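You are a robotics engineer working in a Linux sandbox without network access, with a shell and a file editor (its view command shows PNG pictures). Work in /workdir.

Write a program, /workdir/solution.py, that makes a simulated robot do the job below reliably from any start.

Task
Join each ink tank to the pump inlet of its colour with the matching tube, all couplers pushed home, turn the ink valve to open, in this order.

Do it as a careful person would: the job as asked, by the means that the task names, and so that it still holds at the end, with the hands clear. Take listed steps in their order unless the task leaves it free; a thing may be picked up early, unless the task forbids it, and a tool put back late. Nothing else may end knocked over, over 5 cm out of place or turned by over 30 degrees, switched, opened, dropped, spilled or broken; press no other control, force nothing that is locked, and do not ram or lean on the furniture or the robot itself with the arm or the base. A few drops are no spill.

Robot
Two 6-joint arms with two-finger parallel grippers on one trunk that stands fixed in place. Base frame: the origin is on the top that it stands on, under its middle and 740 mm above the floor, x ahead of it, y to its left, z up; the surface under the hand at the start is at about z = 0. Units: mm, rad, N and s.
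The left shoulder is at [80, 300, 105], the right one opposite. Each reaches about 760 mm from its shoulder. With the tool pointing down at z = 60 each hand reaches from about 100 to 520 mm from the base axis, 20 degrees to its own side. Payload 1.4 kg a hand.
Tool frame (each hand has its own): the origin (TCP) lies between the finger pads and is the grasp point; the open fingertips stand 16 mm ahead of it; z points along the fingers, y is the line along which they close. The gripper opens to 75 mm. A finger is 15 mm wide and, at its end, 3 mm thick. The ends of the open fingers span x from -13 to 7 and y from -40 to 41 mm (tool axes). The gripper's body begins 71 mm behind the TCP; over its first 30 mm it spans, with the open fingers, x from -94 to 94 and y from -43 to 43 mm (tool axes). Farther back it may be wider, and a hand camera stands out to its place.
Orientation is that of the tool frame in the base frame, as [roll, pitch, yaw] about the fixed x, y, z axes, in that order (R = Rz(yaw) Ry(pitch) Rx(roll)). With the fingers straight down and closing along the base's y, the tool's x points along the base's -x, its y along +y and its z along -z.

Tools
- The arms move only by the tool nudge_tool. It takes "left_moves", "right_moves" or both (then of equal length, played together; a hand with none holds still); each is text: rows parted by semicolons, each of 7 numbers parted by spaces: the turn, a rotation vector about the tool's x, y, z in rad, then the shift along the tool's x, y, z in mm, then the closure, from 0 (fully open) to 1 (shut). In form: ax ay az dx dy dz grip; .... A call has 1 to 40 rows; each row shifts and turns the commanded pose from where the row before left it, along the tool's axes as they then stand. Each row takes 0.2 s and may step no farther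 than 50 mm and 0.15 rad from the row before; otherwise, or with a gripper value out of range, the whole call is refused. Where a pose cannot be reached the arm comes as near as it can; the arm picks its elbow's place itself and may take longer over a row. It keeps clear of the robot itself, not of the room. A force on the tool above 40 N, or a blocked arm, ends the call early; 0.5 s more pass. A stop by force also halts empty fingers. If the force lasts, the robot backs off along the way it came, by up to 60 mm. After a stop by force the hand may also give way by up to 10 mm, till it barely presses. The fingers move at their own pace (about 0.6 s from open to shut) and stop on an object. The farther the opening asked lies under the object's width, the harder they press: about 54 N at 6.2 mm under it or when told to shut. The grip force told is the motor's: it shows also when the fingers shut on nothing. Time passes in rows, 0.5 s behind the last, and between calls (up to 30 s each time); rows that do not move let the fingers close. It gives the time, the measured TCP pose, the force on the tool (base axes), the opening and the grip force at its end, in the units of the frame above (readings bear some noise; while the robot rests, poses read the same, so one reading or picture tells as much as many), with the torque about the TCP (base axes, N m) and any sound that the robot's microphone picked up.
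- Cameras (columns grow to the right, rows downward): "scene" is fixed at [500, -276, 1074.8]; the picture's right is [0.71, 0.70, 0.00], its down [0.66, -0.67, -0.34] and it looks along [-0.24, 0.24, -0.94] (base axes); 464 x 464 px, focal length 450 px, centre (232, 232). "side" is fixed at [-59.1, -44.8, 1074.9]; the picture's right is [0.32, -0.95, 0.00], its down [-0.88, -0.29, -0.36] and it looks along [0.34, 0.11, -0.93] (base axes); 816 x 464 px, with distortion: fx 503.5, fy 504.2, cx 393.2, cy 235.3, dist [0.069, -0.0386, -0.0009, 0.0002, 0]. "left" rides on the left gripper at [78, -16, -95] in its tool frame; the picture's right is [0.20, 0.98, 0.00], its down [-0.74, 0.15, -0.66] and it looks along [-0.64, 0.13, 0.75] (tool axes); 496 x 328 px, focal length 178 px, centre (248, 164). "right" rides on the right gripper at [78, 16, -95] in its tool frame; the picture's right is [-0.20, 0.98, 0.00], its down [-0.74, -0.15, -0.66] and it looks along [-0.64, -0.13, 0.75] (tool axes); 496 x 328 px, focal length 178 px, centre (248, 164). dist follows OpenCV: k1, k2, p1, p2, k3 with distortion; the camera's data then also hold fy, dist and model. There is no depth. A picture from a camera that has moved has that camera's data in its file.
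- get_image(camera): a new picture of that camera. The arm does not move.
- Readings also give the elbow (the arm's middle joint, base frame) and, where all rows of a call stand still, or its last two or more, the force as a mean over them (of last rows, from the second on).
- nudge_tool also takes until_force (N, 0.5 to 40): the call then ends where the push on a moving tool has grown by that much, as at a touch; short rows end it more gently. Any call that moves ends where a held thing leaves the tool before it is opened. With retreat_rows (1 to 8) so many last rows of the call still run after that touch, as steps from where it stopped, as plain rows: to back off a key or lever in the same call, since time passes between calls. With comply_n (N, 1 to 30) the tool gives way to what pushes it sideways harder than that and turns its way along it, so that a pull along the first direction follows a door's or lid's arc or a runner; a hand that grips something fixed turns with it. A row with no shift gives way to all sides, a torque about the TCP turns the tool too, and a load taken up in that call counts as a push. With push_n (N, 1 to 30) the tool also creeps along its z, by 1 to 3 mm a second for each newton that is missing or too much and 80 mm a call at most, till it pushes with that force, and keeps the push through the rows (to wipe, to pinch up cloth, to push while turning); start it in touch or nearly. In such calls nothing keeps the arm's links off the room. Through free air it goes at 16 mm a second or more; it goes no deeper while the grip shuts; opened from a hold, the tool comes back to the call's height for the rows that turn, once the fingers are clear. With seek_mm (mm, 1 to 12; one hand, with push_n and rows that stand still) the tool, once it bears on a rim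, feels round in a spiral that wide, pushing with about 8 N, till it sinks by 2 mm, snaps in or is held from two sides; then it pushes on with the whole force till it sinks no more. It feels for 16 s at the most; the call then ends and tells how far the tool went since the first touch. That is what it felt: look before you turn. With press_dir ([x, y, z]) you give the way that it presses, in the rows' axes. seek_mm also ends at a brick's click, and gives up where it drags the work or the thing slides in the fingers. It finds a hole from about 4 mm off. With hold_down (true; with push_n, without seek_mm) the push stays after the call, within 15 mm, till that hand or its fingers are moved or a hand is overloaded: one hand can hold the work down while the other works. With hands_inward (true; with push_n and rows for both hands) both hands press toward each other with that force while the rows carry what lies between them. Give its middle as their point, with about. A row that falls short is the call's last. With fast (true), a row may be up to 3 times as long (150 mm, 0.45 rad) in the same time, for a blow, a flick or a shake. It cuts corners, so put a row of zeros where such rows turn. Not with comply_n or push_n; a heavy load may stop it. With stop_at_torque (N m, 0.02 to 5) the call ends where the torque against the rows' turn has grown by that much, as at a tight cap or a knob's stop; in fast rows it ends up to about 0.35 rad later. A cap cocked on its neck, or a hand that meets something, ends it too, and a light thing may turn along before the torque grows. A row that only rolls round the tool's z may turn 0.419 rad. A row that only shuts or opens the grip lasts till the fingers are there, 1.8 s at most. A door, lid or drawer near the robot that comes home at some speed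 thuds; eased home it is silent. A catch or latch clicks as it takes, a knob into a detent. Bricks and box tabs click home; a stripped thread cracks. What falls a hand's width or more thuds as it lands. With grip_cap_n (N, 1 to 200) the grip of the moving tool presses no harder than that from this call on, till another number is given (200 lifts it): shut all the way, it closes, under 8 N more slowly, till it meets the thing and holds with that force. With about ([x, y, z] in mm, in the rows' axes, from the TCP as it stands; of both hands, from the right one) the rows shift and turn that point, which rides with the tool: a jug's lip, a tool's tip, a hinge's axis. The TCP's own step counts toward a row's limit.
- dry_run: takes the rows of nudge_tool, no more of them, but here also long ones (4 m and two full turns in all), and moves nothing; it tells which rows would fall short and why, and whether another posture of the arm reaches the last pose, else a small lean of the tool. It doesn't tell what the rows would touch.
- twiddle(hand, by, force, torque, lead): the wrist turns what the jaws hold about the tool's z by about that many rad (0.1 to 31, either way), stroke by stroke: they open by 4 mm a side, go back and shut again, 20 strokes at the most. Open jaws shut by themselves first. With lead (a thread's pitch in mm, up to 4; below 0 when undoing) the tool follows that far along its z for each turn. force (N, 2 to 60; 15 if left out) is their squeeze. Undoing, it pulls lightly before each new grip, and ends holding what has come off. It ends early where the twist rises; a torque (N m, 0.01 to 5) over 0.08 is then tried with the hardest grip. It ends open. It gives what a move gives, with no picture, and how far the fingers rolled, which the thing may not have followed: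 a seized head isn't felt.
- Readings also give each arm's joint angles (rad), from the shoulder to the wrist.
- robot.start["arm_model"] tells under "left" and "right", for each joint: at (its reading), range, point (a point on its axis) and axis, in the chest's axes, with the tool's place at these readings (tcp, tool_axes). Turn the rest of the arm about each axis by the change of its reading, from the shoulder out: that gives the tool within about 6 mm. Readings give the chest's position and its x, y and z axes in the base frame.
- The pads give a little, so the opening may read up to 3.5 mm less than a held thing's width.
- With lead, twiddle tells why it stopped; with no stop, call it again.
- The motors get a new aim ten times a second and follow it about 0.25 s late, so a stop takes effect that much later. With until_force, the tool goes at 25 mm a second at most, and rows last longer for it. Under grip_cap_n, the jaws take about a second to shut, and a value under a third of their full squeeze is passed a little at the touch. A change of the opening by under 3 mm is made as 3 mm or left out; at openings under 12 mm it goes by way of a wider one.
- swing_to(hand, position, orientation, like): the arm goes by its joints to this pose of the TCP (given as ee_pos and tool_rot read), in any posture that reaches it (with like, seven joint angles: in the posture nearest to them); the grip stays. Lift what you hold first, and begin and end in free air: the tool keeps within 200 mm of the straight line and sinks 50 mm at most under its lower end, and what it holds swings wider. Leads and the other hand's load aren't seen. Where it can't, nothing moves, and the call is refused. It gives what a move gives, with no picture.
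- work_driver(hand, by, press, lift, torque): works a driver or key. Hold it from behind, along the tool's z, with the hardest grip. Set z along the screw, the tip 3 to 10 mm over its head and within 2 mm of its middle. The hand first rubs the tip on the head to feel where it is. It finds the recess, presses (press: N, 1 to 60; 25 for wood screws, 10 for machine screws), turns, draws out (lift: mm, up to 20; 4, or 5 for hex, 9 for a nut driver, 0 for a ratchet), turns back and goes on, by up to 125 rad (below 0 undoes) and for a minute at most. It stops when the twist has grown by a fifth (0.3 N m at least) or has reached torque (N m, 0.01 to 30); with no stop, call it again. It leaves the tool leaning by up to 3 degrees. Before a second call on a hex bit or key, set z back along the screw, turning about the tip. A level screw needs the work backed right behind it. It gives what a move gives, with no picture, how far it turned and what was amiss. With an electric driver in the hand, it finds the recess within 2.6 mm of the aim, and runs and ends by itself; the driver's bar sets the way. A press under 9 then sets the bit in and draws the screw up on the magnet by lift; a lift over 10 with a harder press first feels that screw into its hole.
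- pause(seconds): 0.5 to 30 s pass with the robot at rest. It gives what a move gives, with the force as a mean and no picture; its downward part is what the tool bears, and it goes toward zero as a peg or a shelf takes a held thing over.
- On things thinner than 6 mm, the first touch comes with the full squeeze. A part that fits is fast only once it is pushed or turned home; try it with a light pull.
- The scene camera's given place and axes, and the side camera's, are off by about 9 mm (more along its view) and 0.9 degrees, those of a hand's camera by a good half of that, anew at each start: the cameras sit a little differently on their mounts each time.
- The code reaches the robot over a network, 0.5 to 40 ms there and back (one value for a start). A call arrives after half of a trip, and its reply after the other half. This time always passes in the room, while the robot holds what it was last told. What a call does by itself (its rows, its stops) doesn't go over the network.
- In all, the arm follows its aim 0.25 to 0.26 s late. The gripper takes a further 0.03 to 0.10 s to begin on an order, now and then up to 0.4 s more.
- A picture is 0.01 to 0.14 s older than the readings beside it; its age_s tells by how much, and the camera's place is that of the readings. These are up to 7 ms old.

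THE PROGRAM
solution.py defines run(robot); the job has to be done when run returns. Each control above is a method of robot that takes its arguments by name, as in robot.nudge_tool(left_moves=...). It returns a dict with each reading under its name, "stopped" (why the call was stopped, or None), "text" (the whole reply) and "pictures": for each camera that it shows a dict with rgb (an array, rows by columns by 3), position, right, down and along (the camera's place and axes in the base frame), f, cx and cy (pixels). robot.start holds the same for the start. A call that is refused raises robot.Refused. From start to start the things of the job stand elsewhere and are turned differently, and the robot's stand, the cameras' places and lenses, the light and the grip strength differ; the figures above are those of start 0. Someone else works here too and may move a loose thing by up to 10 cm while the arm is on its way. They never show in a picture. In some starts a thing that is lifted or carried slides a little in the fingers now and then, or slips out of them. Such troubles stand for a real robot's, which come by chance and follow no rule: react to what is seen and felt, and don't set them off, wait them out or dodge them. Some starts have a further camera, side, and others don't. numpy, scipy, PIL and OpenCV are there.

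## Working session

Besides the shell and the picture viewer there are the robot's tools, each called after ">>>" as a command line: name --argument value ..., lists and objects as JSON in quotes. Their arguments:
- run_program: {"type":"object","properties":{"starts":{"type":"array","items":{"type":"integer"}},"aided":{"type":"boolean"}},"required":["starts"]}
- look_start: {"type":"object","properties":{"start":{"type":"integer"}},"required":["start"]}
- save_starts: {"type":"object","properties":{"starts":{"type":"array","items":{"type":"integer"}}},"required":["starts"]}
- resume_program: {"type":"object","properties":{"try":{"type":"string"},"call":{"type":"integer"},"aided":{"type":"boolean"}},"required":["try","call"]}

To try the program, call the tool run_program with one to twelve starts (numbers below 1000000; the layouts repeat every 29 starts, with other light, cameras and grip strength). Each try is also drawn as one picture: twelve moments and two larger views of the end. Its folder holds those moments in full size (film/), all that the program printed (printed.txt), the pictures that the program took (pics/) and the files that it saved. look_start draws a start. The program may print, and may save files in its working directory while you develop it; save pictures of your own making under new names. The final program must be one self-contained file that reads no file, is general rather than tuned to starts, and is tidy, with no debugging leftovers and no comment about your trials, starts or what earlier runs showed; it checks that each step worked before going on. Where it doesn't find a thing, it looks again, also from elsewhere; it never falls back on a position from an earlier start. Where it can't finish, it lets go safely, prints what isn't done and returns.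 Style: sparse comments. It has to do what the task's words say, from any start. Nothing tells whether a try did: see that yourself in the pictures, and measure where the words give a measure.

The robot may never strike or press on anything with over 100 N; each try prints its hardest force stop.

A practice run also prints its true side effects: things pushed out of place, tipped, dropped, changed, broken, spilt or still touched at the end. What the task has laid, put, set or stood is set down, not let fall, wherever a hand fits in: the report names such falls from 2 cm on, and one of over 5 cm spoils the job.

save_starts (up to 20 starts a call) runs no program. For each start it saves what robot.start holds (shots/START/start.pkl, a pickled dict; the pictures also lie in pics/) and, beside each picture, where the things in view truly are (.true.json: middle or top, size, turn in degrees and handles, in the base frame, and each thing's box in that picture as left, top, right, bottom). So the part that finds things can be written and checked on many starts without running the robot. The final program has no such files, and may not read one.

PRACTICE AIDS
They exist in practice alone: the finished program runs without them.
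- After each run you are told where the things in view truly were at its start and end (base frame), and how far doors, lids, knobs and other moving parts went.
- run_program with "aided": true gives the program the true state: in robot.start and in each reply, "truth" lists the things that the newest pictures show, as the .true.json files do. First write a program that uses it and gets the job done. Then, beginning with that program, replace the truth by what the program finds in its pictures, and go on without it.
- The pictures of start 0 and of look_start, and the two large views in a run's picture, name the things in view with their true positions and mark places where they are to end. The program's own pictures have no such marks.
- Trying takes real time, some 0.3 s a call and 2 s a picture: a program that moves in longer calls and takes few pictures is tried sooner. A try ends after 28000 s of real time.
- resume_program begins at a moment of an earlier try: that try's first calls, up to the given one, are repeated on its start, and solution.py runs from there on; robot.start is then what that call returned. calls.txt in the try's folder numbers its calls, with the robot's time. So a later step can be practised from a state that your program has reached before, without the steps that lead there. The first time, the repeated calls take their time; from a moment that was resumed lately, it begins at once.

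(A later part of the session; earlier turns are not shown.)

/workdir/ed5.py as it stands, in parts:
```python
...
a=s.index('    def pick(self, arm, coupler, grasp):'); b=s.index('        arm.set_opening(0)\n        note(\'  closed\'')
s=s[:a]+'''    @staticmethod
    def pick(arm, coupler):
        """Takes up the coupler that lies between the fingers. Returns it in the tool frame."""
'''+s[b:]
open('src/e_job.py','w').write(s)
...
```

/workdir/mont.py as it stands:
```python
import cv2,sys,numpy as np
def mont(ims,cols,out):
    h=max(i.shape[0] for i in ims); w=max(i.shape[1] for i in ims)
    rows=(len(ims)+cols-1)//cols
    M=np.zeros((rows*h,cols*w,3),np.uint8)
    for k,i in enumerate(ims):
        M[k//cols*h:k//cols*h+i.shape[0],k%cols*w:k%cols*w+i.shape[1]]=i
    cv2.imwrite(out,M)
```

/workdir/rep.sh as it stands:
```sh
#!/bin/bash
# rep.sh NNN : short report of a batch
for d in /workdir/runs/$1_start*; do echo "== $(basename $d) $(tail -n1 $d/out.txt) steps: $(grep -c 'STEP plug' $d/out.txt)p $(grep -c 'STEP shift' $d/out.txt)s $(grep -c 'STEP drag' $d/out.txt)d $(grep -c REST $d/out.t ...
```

>>> run_program --starts '[58,59,60,61,62,63,64,65,66,67,70,71]'

```text
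start 58: the program ran to its end; ended at 1104 s after 853 calls; force stops 0; side effects: none; picture: runs/038_start58/film.png
truly, at the start (base frame, mm): magenta ink tube middle [266.0, 296.0, 3.0]; magenta coupler middle [370.0, 314.0, 8.0], turned -98.0 degrees; magenta coupler middle [361.0, 251.0, 8.0], turned -98.0 degrees; cyan ink tube middle [180.0, 56.0, 4.0]; cyan coupler middle [267.0, 115.0, 7.0], turned -72.0 degrees; cyan coupler middle [284.0, 57.0, 8.0], turned -75.0 degrees; white ink tube middle [283.0, 65.0, 3.0]; white coupler middle [386.0, 94.0, 8.0], turned -91.0 degrees; white coupler middle [382.0, 30.0, 8.0], turned -91.0 degrees; black ink tube middle [226.0, -20.0, 3.0]; black coupler middle [330.0, -27.0, 8.0], turned -113.0 degrees; black coupler middle [310.0, -88.0, 8.0], turned -112.0 degrees; yellow ink tube middle [249.0, -174.0, 3.0]; yellow coupler middle [355.0, -185.0, 8.0], turned -113.0 degrees; yellow coupler middle [329.0, -244.0, 8.0], turned -113.0 degrees; green ink tube middle [297.0, -389.0, 3.0]
truly, at the end (base frame, mm): magenta ink tube middle [331.0, 89.0, 23.0]; magenta coupler middle [422.0, 170.0, 45.0], turned -90.0 degrees; magenta coupler middle [422.0, 10.0, 45.0], turned -90.0 degrees; cyan ink tube middle [344.0, 171.0, 32.0]; cyan coupler middle [422.0, 290.0, 45.0], turned -89.0 degrees; cyan coupler middle [422.0, 50.0, 45.0], turned -90.0 degrees; white ink tube middle [327.0, -128.0, 22.0]; white coupler middle [422.0, -70.0, 45.0], turned -90.0 degrees; white coupler middle [422.0, -190.0, 45.0], turned -90.0 degrees; black ink tube middle [328.0, 162.0, 23.0]; black coupler middle [422.0, 230.0, 45.0], turned -90.0 degrees; black coupler middle [422.0, 91.0, 45.0], turned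 -92.0 degrees; yellow ink tube middle [361.0, -170.0, 32.0]; yellow coupler middle [422.0, -30.0, 45.0], turned -90.0 degrees; yellow coupler middle [422.0, -310.0, 45.0], turned -90.0 degrees; green ink tube middle [327.0, -178.0, 25.0]
Trying again: the hand would touch a tank.
Trying again: the left arm was stopped: stopped in row 4 (left hand): the held thing left the tool; the commanded pose is now the measured one.

start 59: the program ran to its end; ended at 899 s after 682 calls; force stops 0; side effects: none; picture: runs/038_start59/film.png
truly, at the start (base frame, mm): magenta ink tube middle [164.0, 130.0, 3.0]; magenta coupler middle [253.0, 188.0, 8.0], turned -75.0 degrees; magenta coupler middle [269.0, 126.0, 8.0], turned -75.0 degrees; cyan ink tube middle [164.0, 43.0, 3.0]; cyan coupler middle [269.0, 61.0, 8.0], turned -98.0 degrees; cyan coupler middle [260.0, -2.0, 8.0], turned -98.0 degrees; white ink tube middle [195.0, -57.0, 4.0]; white coupler middle [300.0, -44.0, 8.0], turned -98.0 degrees; white coupler middle [288.0, -106.0, 8.0], turned -100.0 degrees; black ink tube middle [288.0, -31.0, 3.0]; black coupler middle [389.0, -63.0, 8.0], turned -125.0 degrees; black coupler middle [351.0, -115.0, 8.0], turned -125.0 degrees; yellow ink tube middle [256.0, -292.0, 3.0]; yellow coupler middle [325.0, -211.0, 8.0], turned -59.0 degrees; yellow coupler middle [358.0, -266.0, 8.0], turned -59.0 degrees; green ink tube middle [174.0, -397.0, 3.0]
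truly, at the end (base frame, mm): magenta ink tube middle [330.0, 38.0, 26.0]; magenta coupler middle [422.0, 120.0, 45.0], turned -89.0 degrees; magenta coupler middle [422.0, -40.0, 45.0], turned -90.0 degrees; cyan ink tube middle [347.0, 121.0, 26.0]; cyan coupler middle [422.0, 240.0, 45.0], turned -90.0 degrees; cyan coupler middle [422.0, 0.0, 45.0], turned -90.0 degrees; white ink tube middle [326.0, -182.0, 24.0]; white coupler middle [422.0, -120.0, 45.0], turned -90.0 degrees; white coupler middle [422.0, -240.0, 45.0], turned -90.0 degrees; black ink tube middle [328.0, 112.0, 24.0]; black coupler middle [422.0, 180.0, 45.0], turned -90.0 degrees; black coupler middle [422.0, 40.0, 45.0], turned -90.0 degrees; yellow ink tube middle [364.0, -220.0, 26.0]; yellow coupler middle [422.0, -81.0, 45.0], turned -88.0 degrees; yellow coupler middle [422.0, -360.0, 45.0], turned -90.0 degrees; green ink tube middle [327.0, -229.0, 26.0]

start 60: the program ran to its end; ended at 1007 s after 775 calls; force stops 0; side effects: none; picture: runs/038_start60/film.png
truly, at the start (base frame, mm): magenta ink tube middle [184.0, 181.0, 4.0]; magenta coupler middle [273.0, 240.0, 7.0], turned -74.0 degrees; magenta coupler middle [291.0, 171.0, 8.0], turned -79.0 degrees; cyan ink tube middle [277.0, 154.0, 4.0]; cyan coupler middle [374.0, 203.0, 8.0], turned -81.0 degrees; cyan coupler middle [377.0, 141.0, 8.0], turned -78.0 degrees; white ink tube middle [273.0, 81.0, 4.0]; white coupler middle [375.0, 89.0, 8.0], turned -105.0 degrees; white coupler middle [367.0, 27.0, 7.0], turned -103.0 degrees; black ink tube middle [261.0, -83.0, 3.0]; black coupler middle [348.0, -22.0, 8.0], turned -72.0 degrees; black coupler middle [367.0, -83.0, 8.0],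 turned -72.0 degrees; yellow ink tube middle [288.0, -206.0, 3.0]; yellow coupler middle [392.0, -182.0, 8.0], turned -95.0 degrees; yellow coupler middle [386.0, -246.0, 8.0], turned -95.0 degrees; green ink tube middle [177.0, -252.0, 3.0]
truly, at the end (base frame, mm): magenta ink tube middle [331.0, 92.0, 22.0]; magenta coupler middle [422.0, 170.0, 45.0], turned -90.0 degrees; magenta coupler middle [422.0, 10.0, 45.0], turned -90.0 degrees; cyan ink tube middle [345.0, 172.0, 30.0]; cyan coupler middle [422.0, 290.0, 45.0], turned -90.0 degrees; cyan coupler middle [422.0, 50.0, 45.0], turned -90.0 degrees; white ink tube middle [326.0, -130.0, 23.0]; white coupler middle [422.0, -70.0, 45.0], turned -90.0 degrees; white coupler middle [422.0, -190.0, 45.0], turned -90.0 degrees; black ink tube middle [327.0, 161.0, 26.0]; black coupler middle [422.0, 230.0, 45.0], turned -90.0 degrees; black coupler middle [422.0, 90.0, 45.0], turned -90.0 degrees; yellow ink tube middle [363.0, -170.0, 27.0]; yellow coupler middle [422.0, -30.0, 45.0], turned -89.0 degrees; yellow coupler middle [422.0, -309.0, 45.0], turned -92.0 degrees; green ink tube middle [328.0, -181.0, 24.0]

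start 61: the program ran to its end; ended at 984 s after 770 calls; force stops 0; side effects: none; picture: runs/038_start61/film.png
truly, at the start (base frame, mm): magenta ink tube middle [187.0, 285.0, 3.0]; magenta coupler middle [289.0, 314.0, 8.0], turned -92.0 degrees; magenta coupler middle [287.0, 251.0, 8.0], turned -92.0 degrees; cyan ink tube middle [270.0, 203.0, 3.0]; cyan coupler middle [374.0, 223.0, 8.0], turned -97.0 degrees; cyan coupler middle [366.0, 159.0, 8.0], turned -97.0 degrees; white ink tube middle [282.0, 15.0, 3.0]; white coupler middle [356.0, 91.0, 8.0], turned -62.0 degrees; white coupler middle [386.0, 34.0, 8.0], turned -62.0 degrees; black ink tube middle [262.0, -77.0, 3.0]; black coupler middle [361.0, -40.0, 8.0], turned -87.0 degrees; black coupler middle [365.0, -103.0, 8.0], turned -87.0 degrees; yellow ink tube middle [204.0, -180.0, 3.0]; yellow coupler middle [299.0, -131.0, 8.0], turned -80.0 degrees; yellow coupler middle [309.0, -194.0, 8.0], turned -80.0 degrees; green ink tube middle [176.0, -354.0, 3.0]
truly, at the end (base frame, mm): magenta ink tube middle [331.0, 89.0, 23.0]; magenta coupler middle [422.0, 170.0, 45.0], turned -90.0 degrees; magenta coupler middle [422.0, 10.0, 45.0], turned -90.0 degrees; cyan ink tube middle [347.0, 169.0, 26.0]; cyan coupler middle [422.0, 290.0, 45.0], turned -90.0 degrees; cyan coupler middle [422.0, 50.0, 45.0], turned -91.0 degrees; white ink tube middle [326.0, -131.0, 25.0]; white coupler middle [422.0, -70.0, 45.0], turned -90.0 degrees; white coupler middle [422.0, -190.0, 45.0], turned -90.0 degrees; black ink tube middle [328.0, 162.0, 24.0]; black coupler middle [422.0, 230.0, 45.0], turned -90.0 degrees; black coupler middle [422.0, 90.0, 45.0], turned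 -91.0 degrees; yellow ink tube middle [361.0, -170.0, 32.0]; yellow coupler middle [422.0, -30.0, 45.0], turned -89.0 degrees; yellow coupler middle [422.0, -310.0, 45.0], turned -91.0 degrees; green ink tube middle [328.0, -179.0, 24.0]
Trying again: the black coupler does not go in.

start 62: the program ran to its end; ended at 1155 s after 867 calls; force stops 0; side effects: none; picture: runs/038_start62/film.png
truly, at the start (base frame, mm): magenta ink tube middle [208.0, 184.0, 3.0]; magenta coupler middle [303.0, 231.0, 8.0], turned -82.0 degrees; magenta coupler middle [312.0, 168.0, 8.0], turned -82.0 degrees; cyan ink tube middle [198.0, 74.0, 3.0]; cyan coupler middle [302.0, 92.0, 8.0], turned -98.0 degrees; cyan coupler middle [293.0, 29.0, 8.0], turned -98.0 degrees; white ink tube middle [286.0, -64.0, 3.0]; white coupler middle [383.0, -21.0, 8.0], turned -84.0 degrees; white coupler middle [390.0, -85.0, 8.0], turned -84.0 degrees; black ink tube middle [275.0, -174.0, 4.0]; black coupler middle [375.0, -140.0, 8.0], turned -89.0 degrees; black coupler middle [376.0, -204.0, 7.0], turned -89.0 degrees; yellow ink tube middle [207.0, -211.0, 3.0]; yellow coupler middle [302.0, -165.0, 8.0], turned -82.0 degrees; yellow coupler middle [311.0, -229.0, 8.0], turned -82.0 degrees; green ink tube middle [242.0, -407.0, 3.0]
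truly, at the end (base frame, mm): magenta ink tube middle [331.0, -11.0, 22.0]; magenta coupler middle [422.0, 70.0, 45.0], turned -90.0 degrees; magenta coupler middle [422.0, -90.0, 45.0], turned -90.0 degrees; cyan ink tube middle [347.0, 70.0, 25.0]; cyan coupler middle [422.0, 190.0, 44.0], turned -90.0 degrees; cyan coupler middle [422.0, -50.0, 45.0], turned -91.0 degrees; white ink tube middle [326.0, -231.0, 24.0]; white coupler middle [422.0, -170.0, 45.0], turned -89.0 degrees; white coupler middle [422.0, -290.0, 45.0], turned -90.0 degrees; black ink tube middle [328.0, 62.0, 25.0]; black coupler middle [422.0, 130.0, 45.0], turned -90.0 degrees; black coupler middle [422.0, -10.0, 45.0], turned -90.0 degrees; yellow ink tube middle [359.0, -268.0, 39.0]; yellow coupler middle [422.0, -130.0, 45.0], turned -89.0 degrees; yellow coupler middle [422.0, -410.0, 45.0], turned -91.0 degrees; green ink tube middle [328.0, -278.0, 24.0]
Trying again: the magenta coupler does not go in.
Trying again: the yellow coupler has turned in the fingers.

start 63: the program ran to its end; ended at 995 s after 738 calls; force stops 0; side effects: none; picture: runs/038_start63/film.png
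truly, at the start (base frame, mm): magenta ink tube middle [205.0, 254.0, 4.0]; magenta coupler middle [311.0, 250.0, 8.0], turned -110.0 degrees; magenta coupler middle [290.0, 190.0, 8.0], turned -111.0 degrees; cyan ink tube middle [280.0, 190.0, 3.0]; cyan coupler middle [384.0, 203.0, 8.0], turned -101.0 degrees; cyan coupler middle [372.0, 140.0, 8.0], turned -101.0 degrees; white ink tube middle [210.0, 57.0, 3.0]; white coupler middle [316.0, 64.0, 8.0], turned -104.0 degrees; white coupler middle [300.0, 2.0, 8.0], turned -104.0 degrees; black ink tube middle [241.0, -115.0, 3.0]; black coupler middle [333.0, -62.0, 8.0], turned -77.0 degrees; black coupler middle [347.0, -124.0, 8.0], turned -77.0 degrees; yellow ink tube middle [261.0, -219.0, 3.0]; yellow coupler middle [356.0, -172.0, 8.0], turned -81.0 degrees; yellow coupler middle [366.0, -235.0, 8.0], turned -81.0 degrees; green ink tube middle [252.0, -322.0, 3.0]
truly, at the end (base frame, mm): magenta ink tube middle [330.0, 92.0, 23.0]; magenta coupler middle [422.0, 170.0, 45.0], turned -90.0 degrees; magenta coupler middle [422.0, 10.0, 45.0], turned -90.0 degrees; cyan ink tube middle [344.0, 172.0, 33.0]; cyan coupler middle [422.0, 290.0, 45.0], turned -90.0 degrees; cyan coupler middle [422.0, 50.0, 45.0], turned -90.0 degrees; white ink tube middle [326.0, -132.0, 26.0]; white coupler middle [422.0, -70.0, 45.0], turned -90.0 degrees; white coupler middle [422.0, -190.0, 45.0], turned -90.0 degrees; black ink tube middle [328.0, 161.0, 23.0]; black coupler middle [422.0, 230.0, 45.0], turned -90.0 degrees; black coupler middle [422.0, 90.0, 45.0], turned -90.0 degrees; yellow ink tube middle [360.0, -170.0, 36.0]; yellow coupler middle [422.0, -30.0, 45.0], turned -89.0 degrees; yellow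 coupler middle [422.0, -310.0, 45.0], turned -90.0 degrees; green ink tube middle [329.0, -178.0, 22.0]

start 64: the program ran to its end; ended at 1168 s after 892 calls; force stops 0; side effects: none; picture: runs/038_start64/film.png
truly, at the start (base frame, mm): magenta ink tube middle [249.0, 356.0, 3.0]; magenta coupler middle [338.0, 414.0, 8.0], turned -75.0 degrees; magenta coupler middle [355.0, 352.0, 8.0], turned -75.0 degrees; cyan ink tube middle [264.0, 277.0, 4.0]; cyan coupler middle [372.0, 297.0, 7.0], turned -92.0 degrees; cyan coupler middle [356.0, 245.0, 7.0], turned -91.0 degrees; white ink tube middle [282.0, 198.0, 3.0]; white coupler middle [388.0, 190.0, 8.0], turned -110.0 degrees; white coupler middle [364.0, 131.0, 8.0], turned -112.0 degrees; black ink tube middle [264.0, 58.0, 3.0]; black coupler middle [369.0, 50.0, 8.0], turned -112.0 degrees; black coupler middle [345.0, -10.0, 8.0], turned -112.0 degrees; yellow ink tube middle [213.0, -81.0, 3.0]; yellow coupler middle [318.0, -68.0, 8.0], turned -100.0 degrees; yellow coupler middle [307.0, -130.0, 8.0], turned -100.0 degrees; green ink tube middle [262.0, -217.0, 3.0]
truly, at the end (base frame, mm): magenta ink tube middle [332.0, 189.0, 22.0]; magenta coupler middle [422.0, 270.0, 45.0], turned -90.0 degrees; magenta coupler middle [422.0, 110.0, 45.0], turned -90.0 degrees; cyan ink tube middle [345.0, 271.0, 33.0]; cyan coupler middle [422.0, 390.0, 45.0], turned -90.0 degrees; cyan coupler middle [422.0, 150.0, 45.0], turned -90.0 degrees; white ink tube middle [326.0, -29.0, 23.0]; white coupler middle [422.0, 30.0, 45.0], turned -90.0 degrees; white coupler middle [422.0, -90.0, 45.0], turned -91.0 degrees; black ink tube middle [328.0, 263.0, 24.0]; black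 coupler middle [422.0, 330.0, 45.0], turned -90.0 degrees; black coupler middle [422.0, 190.0, 45.0], turned -91.0 degrees; yellow ink tube middle [361.0, -70.0, 32.0]; yellow coupler middle [422.0, 70.0, 45.0], turned -89.0 degrees; yellow coupler middle [422.0, -210.0, 45.0], turned -91.0 degrees; green ink tube middle [327.0, -79.0, 26.0]
Trying again: the black coupler does not go in.
Trying again: the black coupler does not go in.

start 65: the program ran to its end; ended at 1016 s after 758 calls; force stops 0; side effects: none; picture: runs/038_start65/film.png
truly, at the start (base frame, mm): magenta ink tube middle [288.0, 303.0, 3.0]; magenta coupler middle [386.0, 342.0, 8.0], turned -86.0 degrees; magenta coupler middle [391.0, 278.0, 8.0], turned -86.0 degrees; cyan ink tube middle [169.0, 47.0, 3.0]; cyan coupler middle [272.0, 73.0, 8.0], turned -94.0 degrees; cyan coupler middle [268.0, 9.0, 8.0], turned -94.0 degrees; white ink tube middle [293.0, 17.0, 3.0]; white coupler middle [399.0, 20.0, 8.0], turned -106.0 degrees; white coupler middle [381.0, -41.0, 8.0], turned -106.0 degrees; black ink tube middle [235.0, -154.0, 3.0]; black coupler middle [332.0, -100.0, 8.0], turned -76.0 degrees; black coupler middle [337.0, -181.0, 8.0], turned -87.0 degrees; yellow ink tube middle [277.0, -246.0, 3.0]; yellow coupler middle [386.0, -238.0, 8.0], turned -99.0 degrees; yellow coupler middle [366.0, -294.0, 8.0], turned -101.0 degrees; green ink tube middle [200.0, -406.0, 3.0]
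truly, at the end (base frame, mm): magenta ink tube middle [331.0, 39.0, 23.0]; magenta coupler middle [422.0, 120.0, 45.0], turned -90.0 degrees; magenta coupler middle [422.0, -40.0, 45.0], turned -90.0 degrees; cyan ink tube middle [347.0, 121.0, 26.0]; cyan coupler middle [422.0, 240.0, 45.0], turned -90.0 degrees; cyan coupler middle [422.0, 0.0, 45.0], turned -91.0 degrees; white ink tube middle [326.0, -178.0, 23.0]; white coupler middle [422.0, -120.0, 45.0], turned -90.0 degrees; white coupler middle [422.0, -240.0, 45.0], turned -91.0 degrees; black ink tube middle [328.0, 111.0, 24.0]; black coupler middle [422.0, 180.0, 45.0], turned -90.0 degrees; black coupler middle [422.0, 40.0, 45.0], turned -90.0 degrees; yellow ink tube middle [361.0, -220.0, 32.0]; yellow coupler middle [422.0, -80.0, 45.0], turned -89.0 degrees; yellow coupler middle [422.0, -360.0, 45.0], turned -90.0 degrees; green ink tube middle [328.0, -228.0, 24.0]
Trying again: the hand would touch a tank.
Trying again: the hand would touch a tank.

start 66: the program ran to its end; ended at 986 s after 748 calls; force stops 0; side effects: none; picture: runs/038_start66/film.png
truly, at the start (base frame, mm): magenta ink tube middle [229.0, 211.0, 3.0]; magenta coupler middle [317.0, 270.0, 8.0], turned -74.0 degrees; magenta coupler middle [335.0, 208.0, 8.0], turned -74.0 degrees; cyan ink tube middle [260.0, 74.0, 3.0]; cyan coupler middle [364.0, 93.0, 8.0], turned -97.0 degrees; cyan coupler middle [356.0, 29.0, 8.0], turned -97.0 degrees; white ink tube middle [253.0, -25.0, 3.0]; white coupler middle [359.0, -30.0, 8.0], turned -110.0 degrees; white coupler middle [337.0, -90.0, 8.0], turned -110.0 degrees; black ink tube middle [294.0, -158.0, 3.0]; black coupler middle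 [400.0, -167.0, 8.0], turned -112.0 degrees; black coupler middle [376.0, -226.0, 8.0], turned -112.0 degrees; yellow ink tube middle [196.0, -169.0, 5.0]; yellow coupler middle [301.0, -181.0, 8.0], turned -113.0 degrees; yellow coupler middle [276.0, -239.0, 7.0], turned -114.0 degrees; green ink tube middle [237.0, -377.0, 3.0]
truly, at the end (base frame, mm): magenta ink tube middle [331.0, -11.0, 23.0]; magenta coupler middle [422.0, 70.0, 45.0], turned -89.0 degrees; magenta coupler middle [422.0, -90.0, 45.0], turned -90.0 degrees; cyan ink tube middle [344.0, 71.0, 32.0]; cyan coupler middle [422.0, 190.0, 45.0], turned -90.0 degrees; cyan coupler middle [422.0, -50.0, 45.0], turned -90.0 degrees; white ink tube middle [325.0, -231.0, 28.0]; white coupler middle [422.0, -170.0, 45.0], turned -89.0 degrees; white coupler middle [422.0, -290.0, 45.0], turned -90.0 degrees; black ink tube middle [328.0, 62.0, 23.0]; black coupler middle [422.0, 130.0, 45.0], turned -90.0 degrees; black coupler middle [422.0, -10.0, 45.0], turned -90.0 degrees; yellow ink tube middle [359.0, -270.0, 36.0]; yellow coupler middle [422.0, -130.0, 46.0], turned -88.0 degrees; yellow coupler middle [422.0, -410.0, 45.0], turned -91.0 degrees; green ink tube middle [328.0, -278.0, 22.0]
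Trying again: the yellow coupler has turned in the fingers.

start 67: the program ran to its end; ended at 1002 s after 774 calls; force stops 0; side effects: none; picture: runs/038_start67/film.png
truly, at the start (base frame, mm): magenta ink tube middle [178.0, 243.0, 3.0]; magenta coupler middle [243.0, 326.0, 8.0], turned -56.0 degrees; magenta coupler middle [279.0, 273.0, 8.0], turned -56.0 degrees; cyan ink tube middle [274.0, 179.0, 3.0]; cyan coupler middle [372.0, 219.0, 8.0], turned -85.0 degrees; cyan coupler middle [377.0, 155.0, 8.0], turned -85.0 degrees; white ink tube middle [256.0, 65.0, 3.0]; white coupler middle [360.0, 83.0, 8.0], turned -98.0 degrees; white coupler middle [351.0, 19.0, 8.0], turned -98.0 degrees; black ink tube middle [266.0, -100.0, 3.0]; black coupler middle [367.0, -69.0, 8.0], turned -90.0 degrees; black coupler middle [367.0, -133.0, 8.0], turned -90.0 degrees; yellow ink tube middle [260.0, -176.0, 3.0]; yellow coupler middle [366.0, -171.0, 8.0], turned -105.0 degrees; yellow coupler middle [350.0, -233.0, 8.0], turned -105.0 degrees; green ink tube middle [243.0, -283.0, 3.0]
truly, at the end (base frame, mm): magenta ink tube middle [331.0, 88.0, 23.0]; magenta coupler middle [422.0, 170.0, 45.0], turned -90.0 degrees; magenta coupler middle [422.0, 10.0, 45.0], turned -90.0 degrees; cyan ink tube middle [347.0, 169.0, 26.0]; cyan coupler middle [422.0, 290.0, 45.0], turned -89.0 degrees; cyan coupler middle [422.0, 50.0, 45.0], turned -90.0 degrees; white ink tube middle [326.0, -131.0, 23.0]; white coupler middle [422.0, -70.0, 45.0], turned -89.0 degrees; white coupler middle [422.0, -190.0, 45.0], turned -90.0 degrees; black ink tube middle [328.0, 162.0, 24.0]; black coupler middle [422.0, 230.0, 45.0], turned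 -90.0 degrees; black coupler middle [422.0, 90.0, 45.0], turned -90.0 degrees; yellow ink tube middle [361.0, -170.0, 32.0]; yellow coupler middle [422.0, -30.0, 45.0], turned -89.0 degrees; yellow coupler middle [422.0, -310.0, 45.0], turned -91.0 degrees; green ink tube middle [327.0, -178.0, 26.0]
Trying again: the magenta coupler does not go in.
Trying again: the left hand does not hold the coupler.

start 70: the program ran to its end; ended at 861 s after 665 calls; force stops 0; side effects: none; picture: runs/038_start70/film.png
truly, at the start (base frame, mm): magenta ink tube middle [175.0, 329.0, 3.0]; magenta coupler middle [276.0, 298.0, 8.0], turned -125.0 degrees; magenta coupler middle [240.0, 246.0, 8.0], turned -125.0 degrees; cyan ink tube middle [265.0, 162.0, 3.0]; cyan coupler middle [350.0, 224.0, 8.0], turned -71.0 degrees; cyan coupler middle [371.0, 164.0, 8.0], turned -71.0 degrees; white ink tube middle [204.0, 45.0, 3.0]; white coupler middle [308.0, 65.0, 8.0], turned -97.0 degrees; white coupler middle [300.0, 1.0, 8.0], turned -97.0 degrees; black ink tube middle [262.0, -113.0, 3.0]; black coupler middle [350.0, -64.0, 8.0], turned -71.0 degrees; black coupler middle [370.0, -125.0, 8.0], turned -71.0 degrees; yellow ink tube middle [194.0, -188.0, 3.0]; yellow coupler middle [290.0, -145.0, 8.0], turned -84.0 degrees; yellow coupler middle [297.0, -208.0, 8.0], turned -84.0 degrees; green ink tube middle [293.0, -395.0, 3.0]
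truly, at the end (base frame, mm): magenta ink tube middle [331.0, 88.0, 22.0]; magenta coupler middle [422.0, 170.0, 44.0], turned -90.0 degrees; magenta coupler middle [422.0, 10.0, 45.0], turned -90.0 degrees; cyan ink tube middle [347.0, 168.0, 25.0]; cyan coupler middle [422.0, 290.0, 45.0], turned -89.0 degrees; cyan coupler middle [422.0, 50.0, 45.0], turned -90.0 degrees; white ink tube middle [326.0, -130.0, 24.0]; white coupler middle [422.0, -70.0, 45.0], turned -90.0 degrees; white coupler middle [422.0, -190.0, 45.0], turned -90.0 degrees; black ink tube middle [329.0, 169.0, 24.0]; black coupler middle [422.0, 230.0, 45.0], turned -90.0 degrees; black coupler middle [422.0, 90.0, 45.0], turned -90.0 degrees; yellow ink tube middle [361.0, -170.0, 32.0]; yellow coupler middle [422.0, -30.0, 45.0], turned -89.0 degrees; yellow coupler middle [422.0, -310.0, 45.0], turned -90.0 degrees; green ink tube middle [327.0, -178.0, 26.0]

start 71: the program ran to its end; ended at 1164 s after 893 calls; force stops 0; side effects: none; picture: runs/038_start71/film.png
truly, at the start (base frame, mm): magenta ink tube middle [195.0, 277.0, 3.0]; magenta coupler middle [299.0, 295.0, 8.0], turned -98.0 degrees; magenta coupler middle [290.0, 232.0, 8.0], turned -98.0 degrees; cyan ink tube middle [270.0, 146.0, 3.0]; cyan coupler middle [364.0, 195.0, 8.0], turned -80.0 degrees; cyan coupler middle [375.0, 132.0, 8.0], turned -80.0 degrees; white ink tube middle [224.0, 37.0, 3.0]; white coupler middle [324.0, 73.0, 8.0], turned -88.0 degrees; white coupler middle [326.0, 9.0, 8.0], turned -88.0 degrees; black ink tube middle [273.0, -72.0, 3.0]; black coupler middle [373.0, -37.0, 8.0], turned -88.0 degrees; black coupler middle [375.0, -101.0, 8.0], turned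 -88.0 degrees; yellow ink tube middle [252.0, -261.0, 6.0]; yellow coupler middle [322.0, -186.0, 8.0], turned -57.0 degrees; yellow coupler middle [348.0, -219.0, 7.0], turned -56.0 degrees; green ink tube middle [236.0, -292.0, 3.0]
truly, at the end (base frame, mm): magenta ink tube middle [331.0, 89.0, 23.0]; magenta coupler middle [422.0, 170.0, 45.0], turned -91.0 degrees; magenta coupler middle [422.0, 10.0, 45.0], turned -91.0 degrees; cyan ink tube middle [357.0, 166.0, 38.0]; cyan coupler middle [422.0, 290.0, 45.0], turned 91.0 degrees; cyan coupler middle [422.0, 50.0, 45.0], turned -92.0 degrees; white ink tube middle [326.0, -130.0, 24.0]; white coupler middle [422.0, -70.0, 45.0], turned -90.0 degrees; white coupler middle [422.0, -190.0, 45.0], turned -90.0 degrees; black ink tube middle [328.0, 161.0, 23.0]; black coupler middle [422.0, 230.0, 45.0], turned -90.0 degrees; black coupler middle [422.0, 90.0, 45.0], turned -90.0 degrees; yellow ink tube middle [361.0, -170.0, 32.0]; yellow coupler middle [422.0, -30.0, 45.0], turned -89.0 degrees; yellow coupler middle [422.0, -310.0, 45.0], turned -91.0 degrees; green ink tube middle [327.0, -179.0, 26.0]
Trying again: the cyan coupler does not go in.
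Trying again: the cyan coupler does not go in.
```

```bash
cd /workdir; ./rep.sh 038 | cut -c1-150; python3 - <<'E'
import cv2,glob
from mont import mont
ims=[]
for d in sorted(glob.glob('runs/038_*')):
    im=cv2.imread(sorted(glob.glob(d+'/film/*'))[-1]); print(im.shape,end=' ')
    cv2.putText(im,d[9:],(3,14),0,.5,(0,0,255),1); ims.append(im)
mont(ims,4,'v/a.png')
E
```

```text
== 038_start58 [853] END 1540 cpu 76 MB 253 steps: 14p 1s 4d 4r touches 16
[522] TROUBLE the hand would touch a tank
[538]    STOP stopped in row 4 (left hand): the held thing left the tool; the commanded pose is now the measured one False [-215.2
[540] TROUBLE the left arm was stopped: stopped in row 4 (left hand): the held thing left the tool; the commanded pose is now the 
-0.75 -1.75* -1.0 4.5* -1.25 -1.25 -1.25 -1.5 -0.75 -1.0* -1.0 -1.25* -0.25 -1.25 -0.75 -0.75 -1.5 -1.25 -1.25 -2.0 0.0 -1.25* -1.0 0.0 L-89 L-180 
== 038_start59 [682] END 1384 cpu 66 MB 247 steps: 12p 0s 3d 5r touches 13
-1.75* -1.25 -1.0 -2.25 -1.75 -1.5 -0.25 -1.75 -1.25 -1.25* -1.5 -1.0 L-89 L-180 
== 038_start60 [775] END 1466 cpu 85 MB 249 steps: 12p 1s 5d 0r touches 14
-1.25 -1.25 -1.0 -1.5 -1.5 -1.5 -1.0 -1.5 -1.5 -1.25* -1.75* -0.5 L-89 L-180 
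== 038_start61 [770] END 1416 cpu 73 MB 329 steps: 13p 1s 2d 4r touches 22
[595] TROUBLE the black coupler does not go in
-1.0 -1.0 -0.5 -1.25 -1.5 -1.0 -1.25 -0.5 -1.25 -0.75* -2.0 -1.25 L-89 L-180 
== 038_start62 [867] END 1664 cpu 85 MB 251 steps: 14p 0s 5d 3r touches 24
[274] TROUBLE the magenta coupler does not go in
[791] TROUBLE the yellow coupler has turned in the fingers
-0.5 -1.5 -1.0 -1.75 -1.5 -1.0 -0.75 -0.75 -1.25 -1.25 -1.0 -2.0* L-90 L-180 
== 038_start63 [738] END 1428 cpu 82 MB 248 steps: 12p 0s 5d 2r touches 13
-1.0 0.25 -0.5 -1.25 -1.5 -0.5 -1.0 -1.5 -1.0 -0.5 -1.75* -1.5 L-89 L-181 
== 038_start64 [892] END 1704 cpu 87 MB 245 steps: 14p 0s 4d 3r touches 29
[638] TROUBLE the black coupler does not go in
[720] TROUBLE the black coupler does not go in
-2.0* -1.0 -1.0 -1.75 -1.5 -1.25 -1.5 -0.25 -1.5 0.25 -1.5 -0.75 L0 L0 L0 L-89 L-180 
== 038_start65 [758] END 1411 cpu 77 MB 247 steps: 14p 0s 4d 2r touches 16
[336] TROUBLE the hand would touch a tank
[633] TROUBLE the hand would touch a tank
-1.5* -0.75 -0.5 -1.25 -1.5 -1.25 -1.25 -1.0 -1.0 -1.75 -1.0 -0.75 L-89 L-180 
== 038_start66 [748] END 1417 cpu 67 MB 247 steps: 13p 0s 3d 3r touches 22
[227] TROUBLE the yellow coupler has turned in the fingers
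-1.75 -1.5 -1.75 -1.75 -1.25 -1.5 -1.5 -1.25 -1.0 -1.25 -1.25 -1.25* L-90 L-179 
== 038_start67 [774] END 1435 cpu 72 MB 247 steps: 14p 0s 2d 3r touches 22
[475] TROUBLE the magenta coupler does not go in
[501] TROUBLE the left hand does not hold the coupler
-1.0 -1.0 -0.75 -1.5 -1.5 -1.0* -1.0 -1.5 -1.5 -0.75* -2.25 -1.0 L-89 L-180 
== 038_start70 [665] END 1264 cpu 60 MB 247 steps: 12p 0s 2d 2r touches 17
-1.5 -1.0 0.0 -0.75 -1.5 -1.25 -1.0 -1.0 -1.0 -1.0* -1.25 -1.0 L-89 L-180 
== 038_start71 [893] END 1664 cpu 75 MB 248 steps: 14p 0s 3d 4r touches 34
[663] TROUBLE the cyan coupler does not go in
[785] TROUBLE the cyan coupler does not go in
-0.25 -1.25 -0.5 -1.0 -1.0 -1.0 -1.0 -1.0 -1.0 -1.25* -1.75* -1.5 L-89 L-180 
(400, 640, 3) (400, 640, 3) (400, 640, 3) (400, 640, 3) (400, 640, 3) (400, 640, 3) (400, 640, 3) (400, 640, 3) (400, 640, 3) (400, 640, 3) (400, 640, 3) (400, 640, 3) 
```

View /workdir/v/a.png

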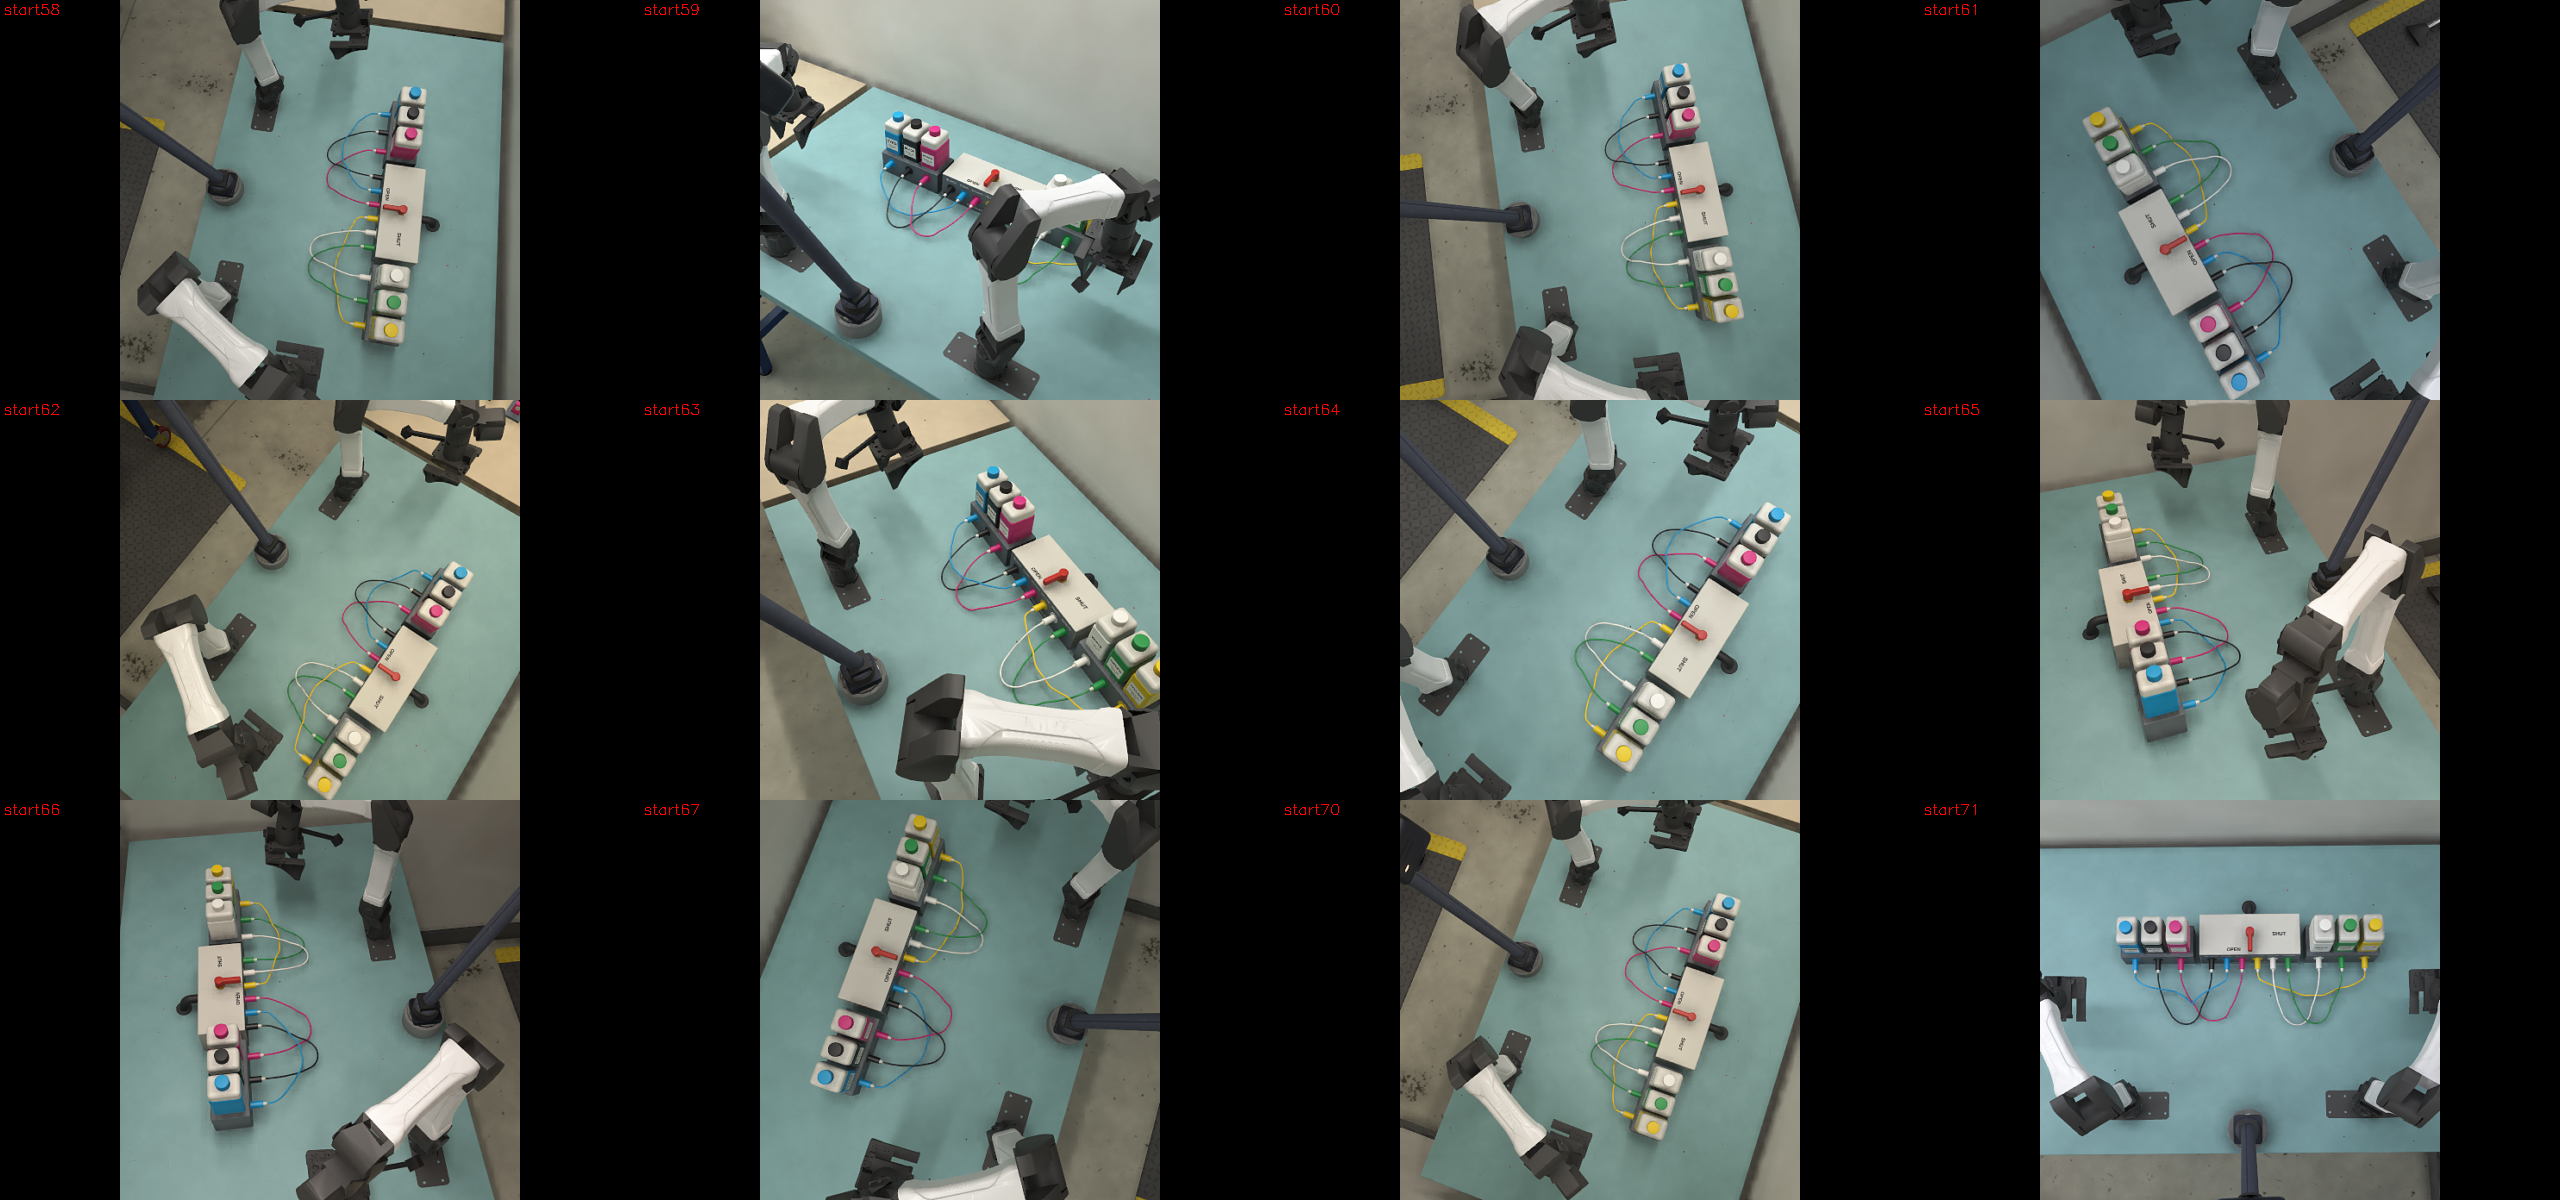

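```bash
cd /workdir && ls && wc -l src/*.py && cat build.sh && grep -n "find_lever\|open_valve\|lever_bearing" src/*.py
```

```text
__pycache__
ba.pkl
ba.py
ba2.py
boot.py
boot2.py
boot3.pkl
boot3.py
build.sh
cs.py
dev.py
e1.py
e10.py
e11.py
e2.py
e20.py
e3.py
e4.py
e5.py
e6.py
e7.py
e8.py
e9.py
ed.py
ed1.py
ed10.py
ed11.py
ed2.py
ed3.py
ed4.py
ed5.py
ed6.py
ed7.py
ed8.py
ed9.py
ex1.py
ex2.py
ex3.py
ex4.py
ex5.py
exlib.py
first.pkl
fr.py
gm.py
gm2.py
h2.py
h3.py
h4.pkl
h4.py
h5.py
hd.pkl
hd.py
hs.pkl
hs.py
hv.py
hw.py
kin.py
mkres.py
mkres2.py
mock.py
mont.py
p1.py
pics
pl.py
pl2.py
plot.py
reg.py
rep.sh
res.py
rm.py
runs
sc.py
sc2.py
sc3.py
shots
show.py
solution.py
sp.py
src
src_v1
src_v10
src_v2
src_v3
src_v4
src_v5
src_v6
src_v7
src_v8
src_v9
src_v9b
st.py
st1.py
start0
sub.py
t1.py
t2.pkl
t2.py
t3.py
t4.py
t5.py
t6.py
tips.py
tr.py
trk.py
ts.py
v
x1.py
x2.py
x3.py
x4.py
x5.py
x6.py
x7.py
   259 src/a_geom.py
   282 src/b_view.py
   536 src/c_coupler.py
   279 src/d_arm.py
   805 src/e_job.py
  2161 total
#!/bin/bash
# build.sh [final | experiment.py]
cd /workdir
if [ "$1" = final ]; then cat src/*.py | grep -v '#dbg$' > solution.py; else cat src/*.py dev.py $1 > solution.py; fi
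python3 -m py_compile solution.py && wc -l solution.py
src/c_coupler.py:255:def lever_bearing(view):
src/e_job.py:737:    def find_lever(self, arm):
src/e_job.py:740:                bearing = lever_bearing(view)
src/e_job.py:779:    def open_valve(self):
src/e_job.py:782:            bearing = self.find_lever(arm)
src/e_job.py:797:        job.open_valve()
```

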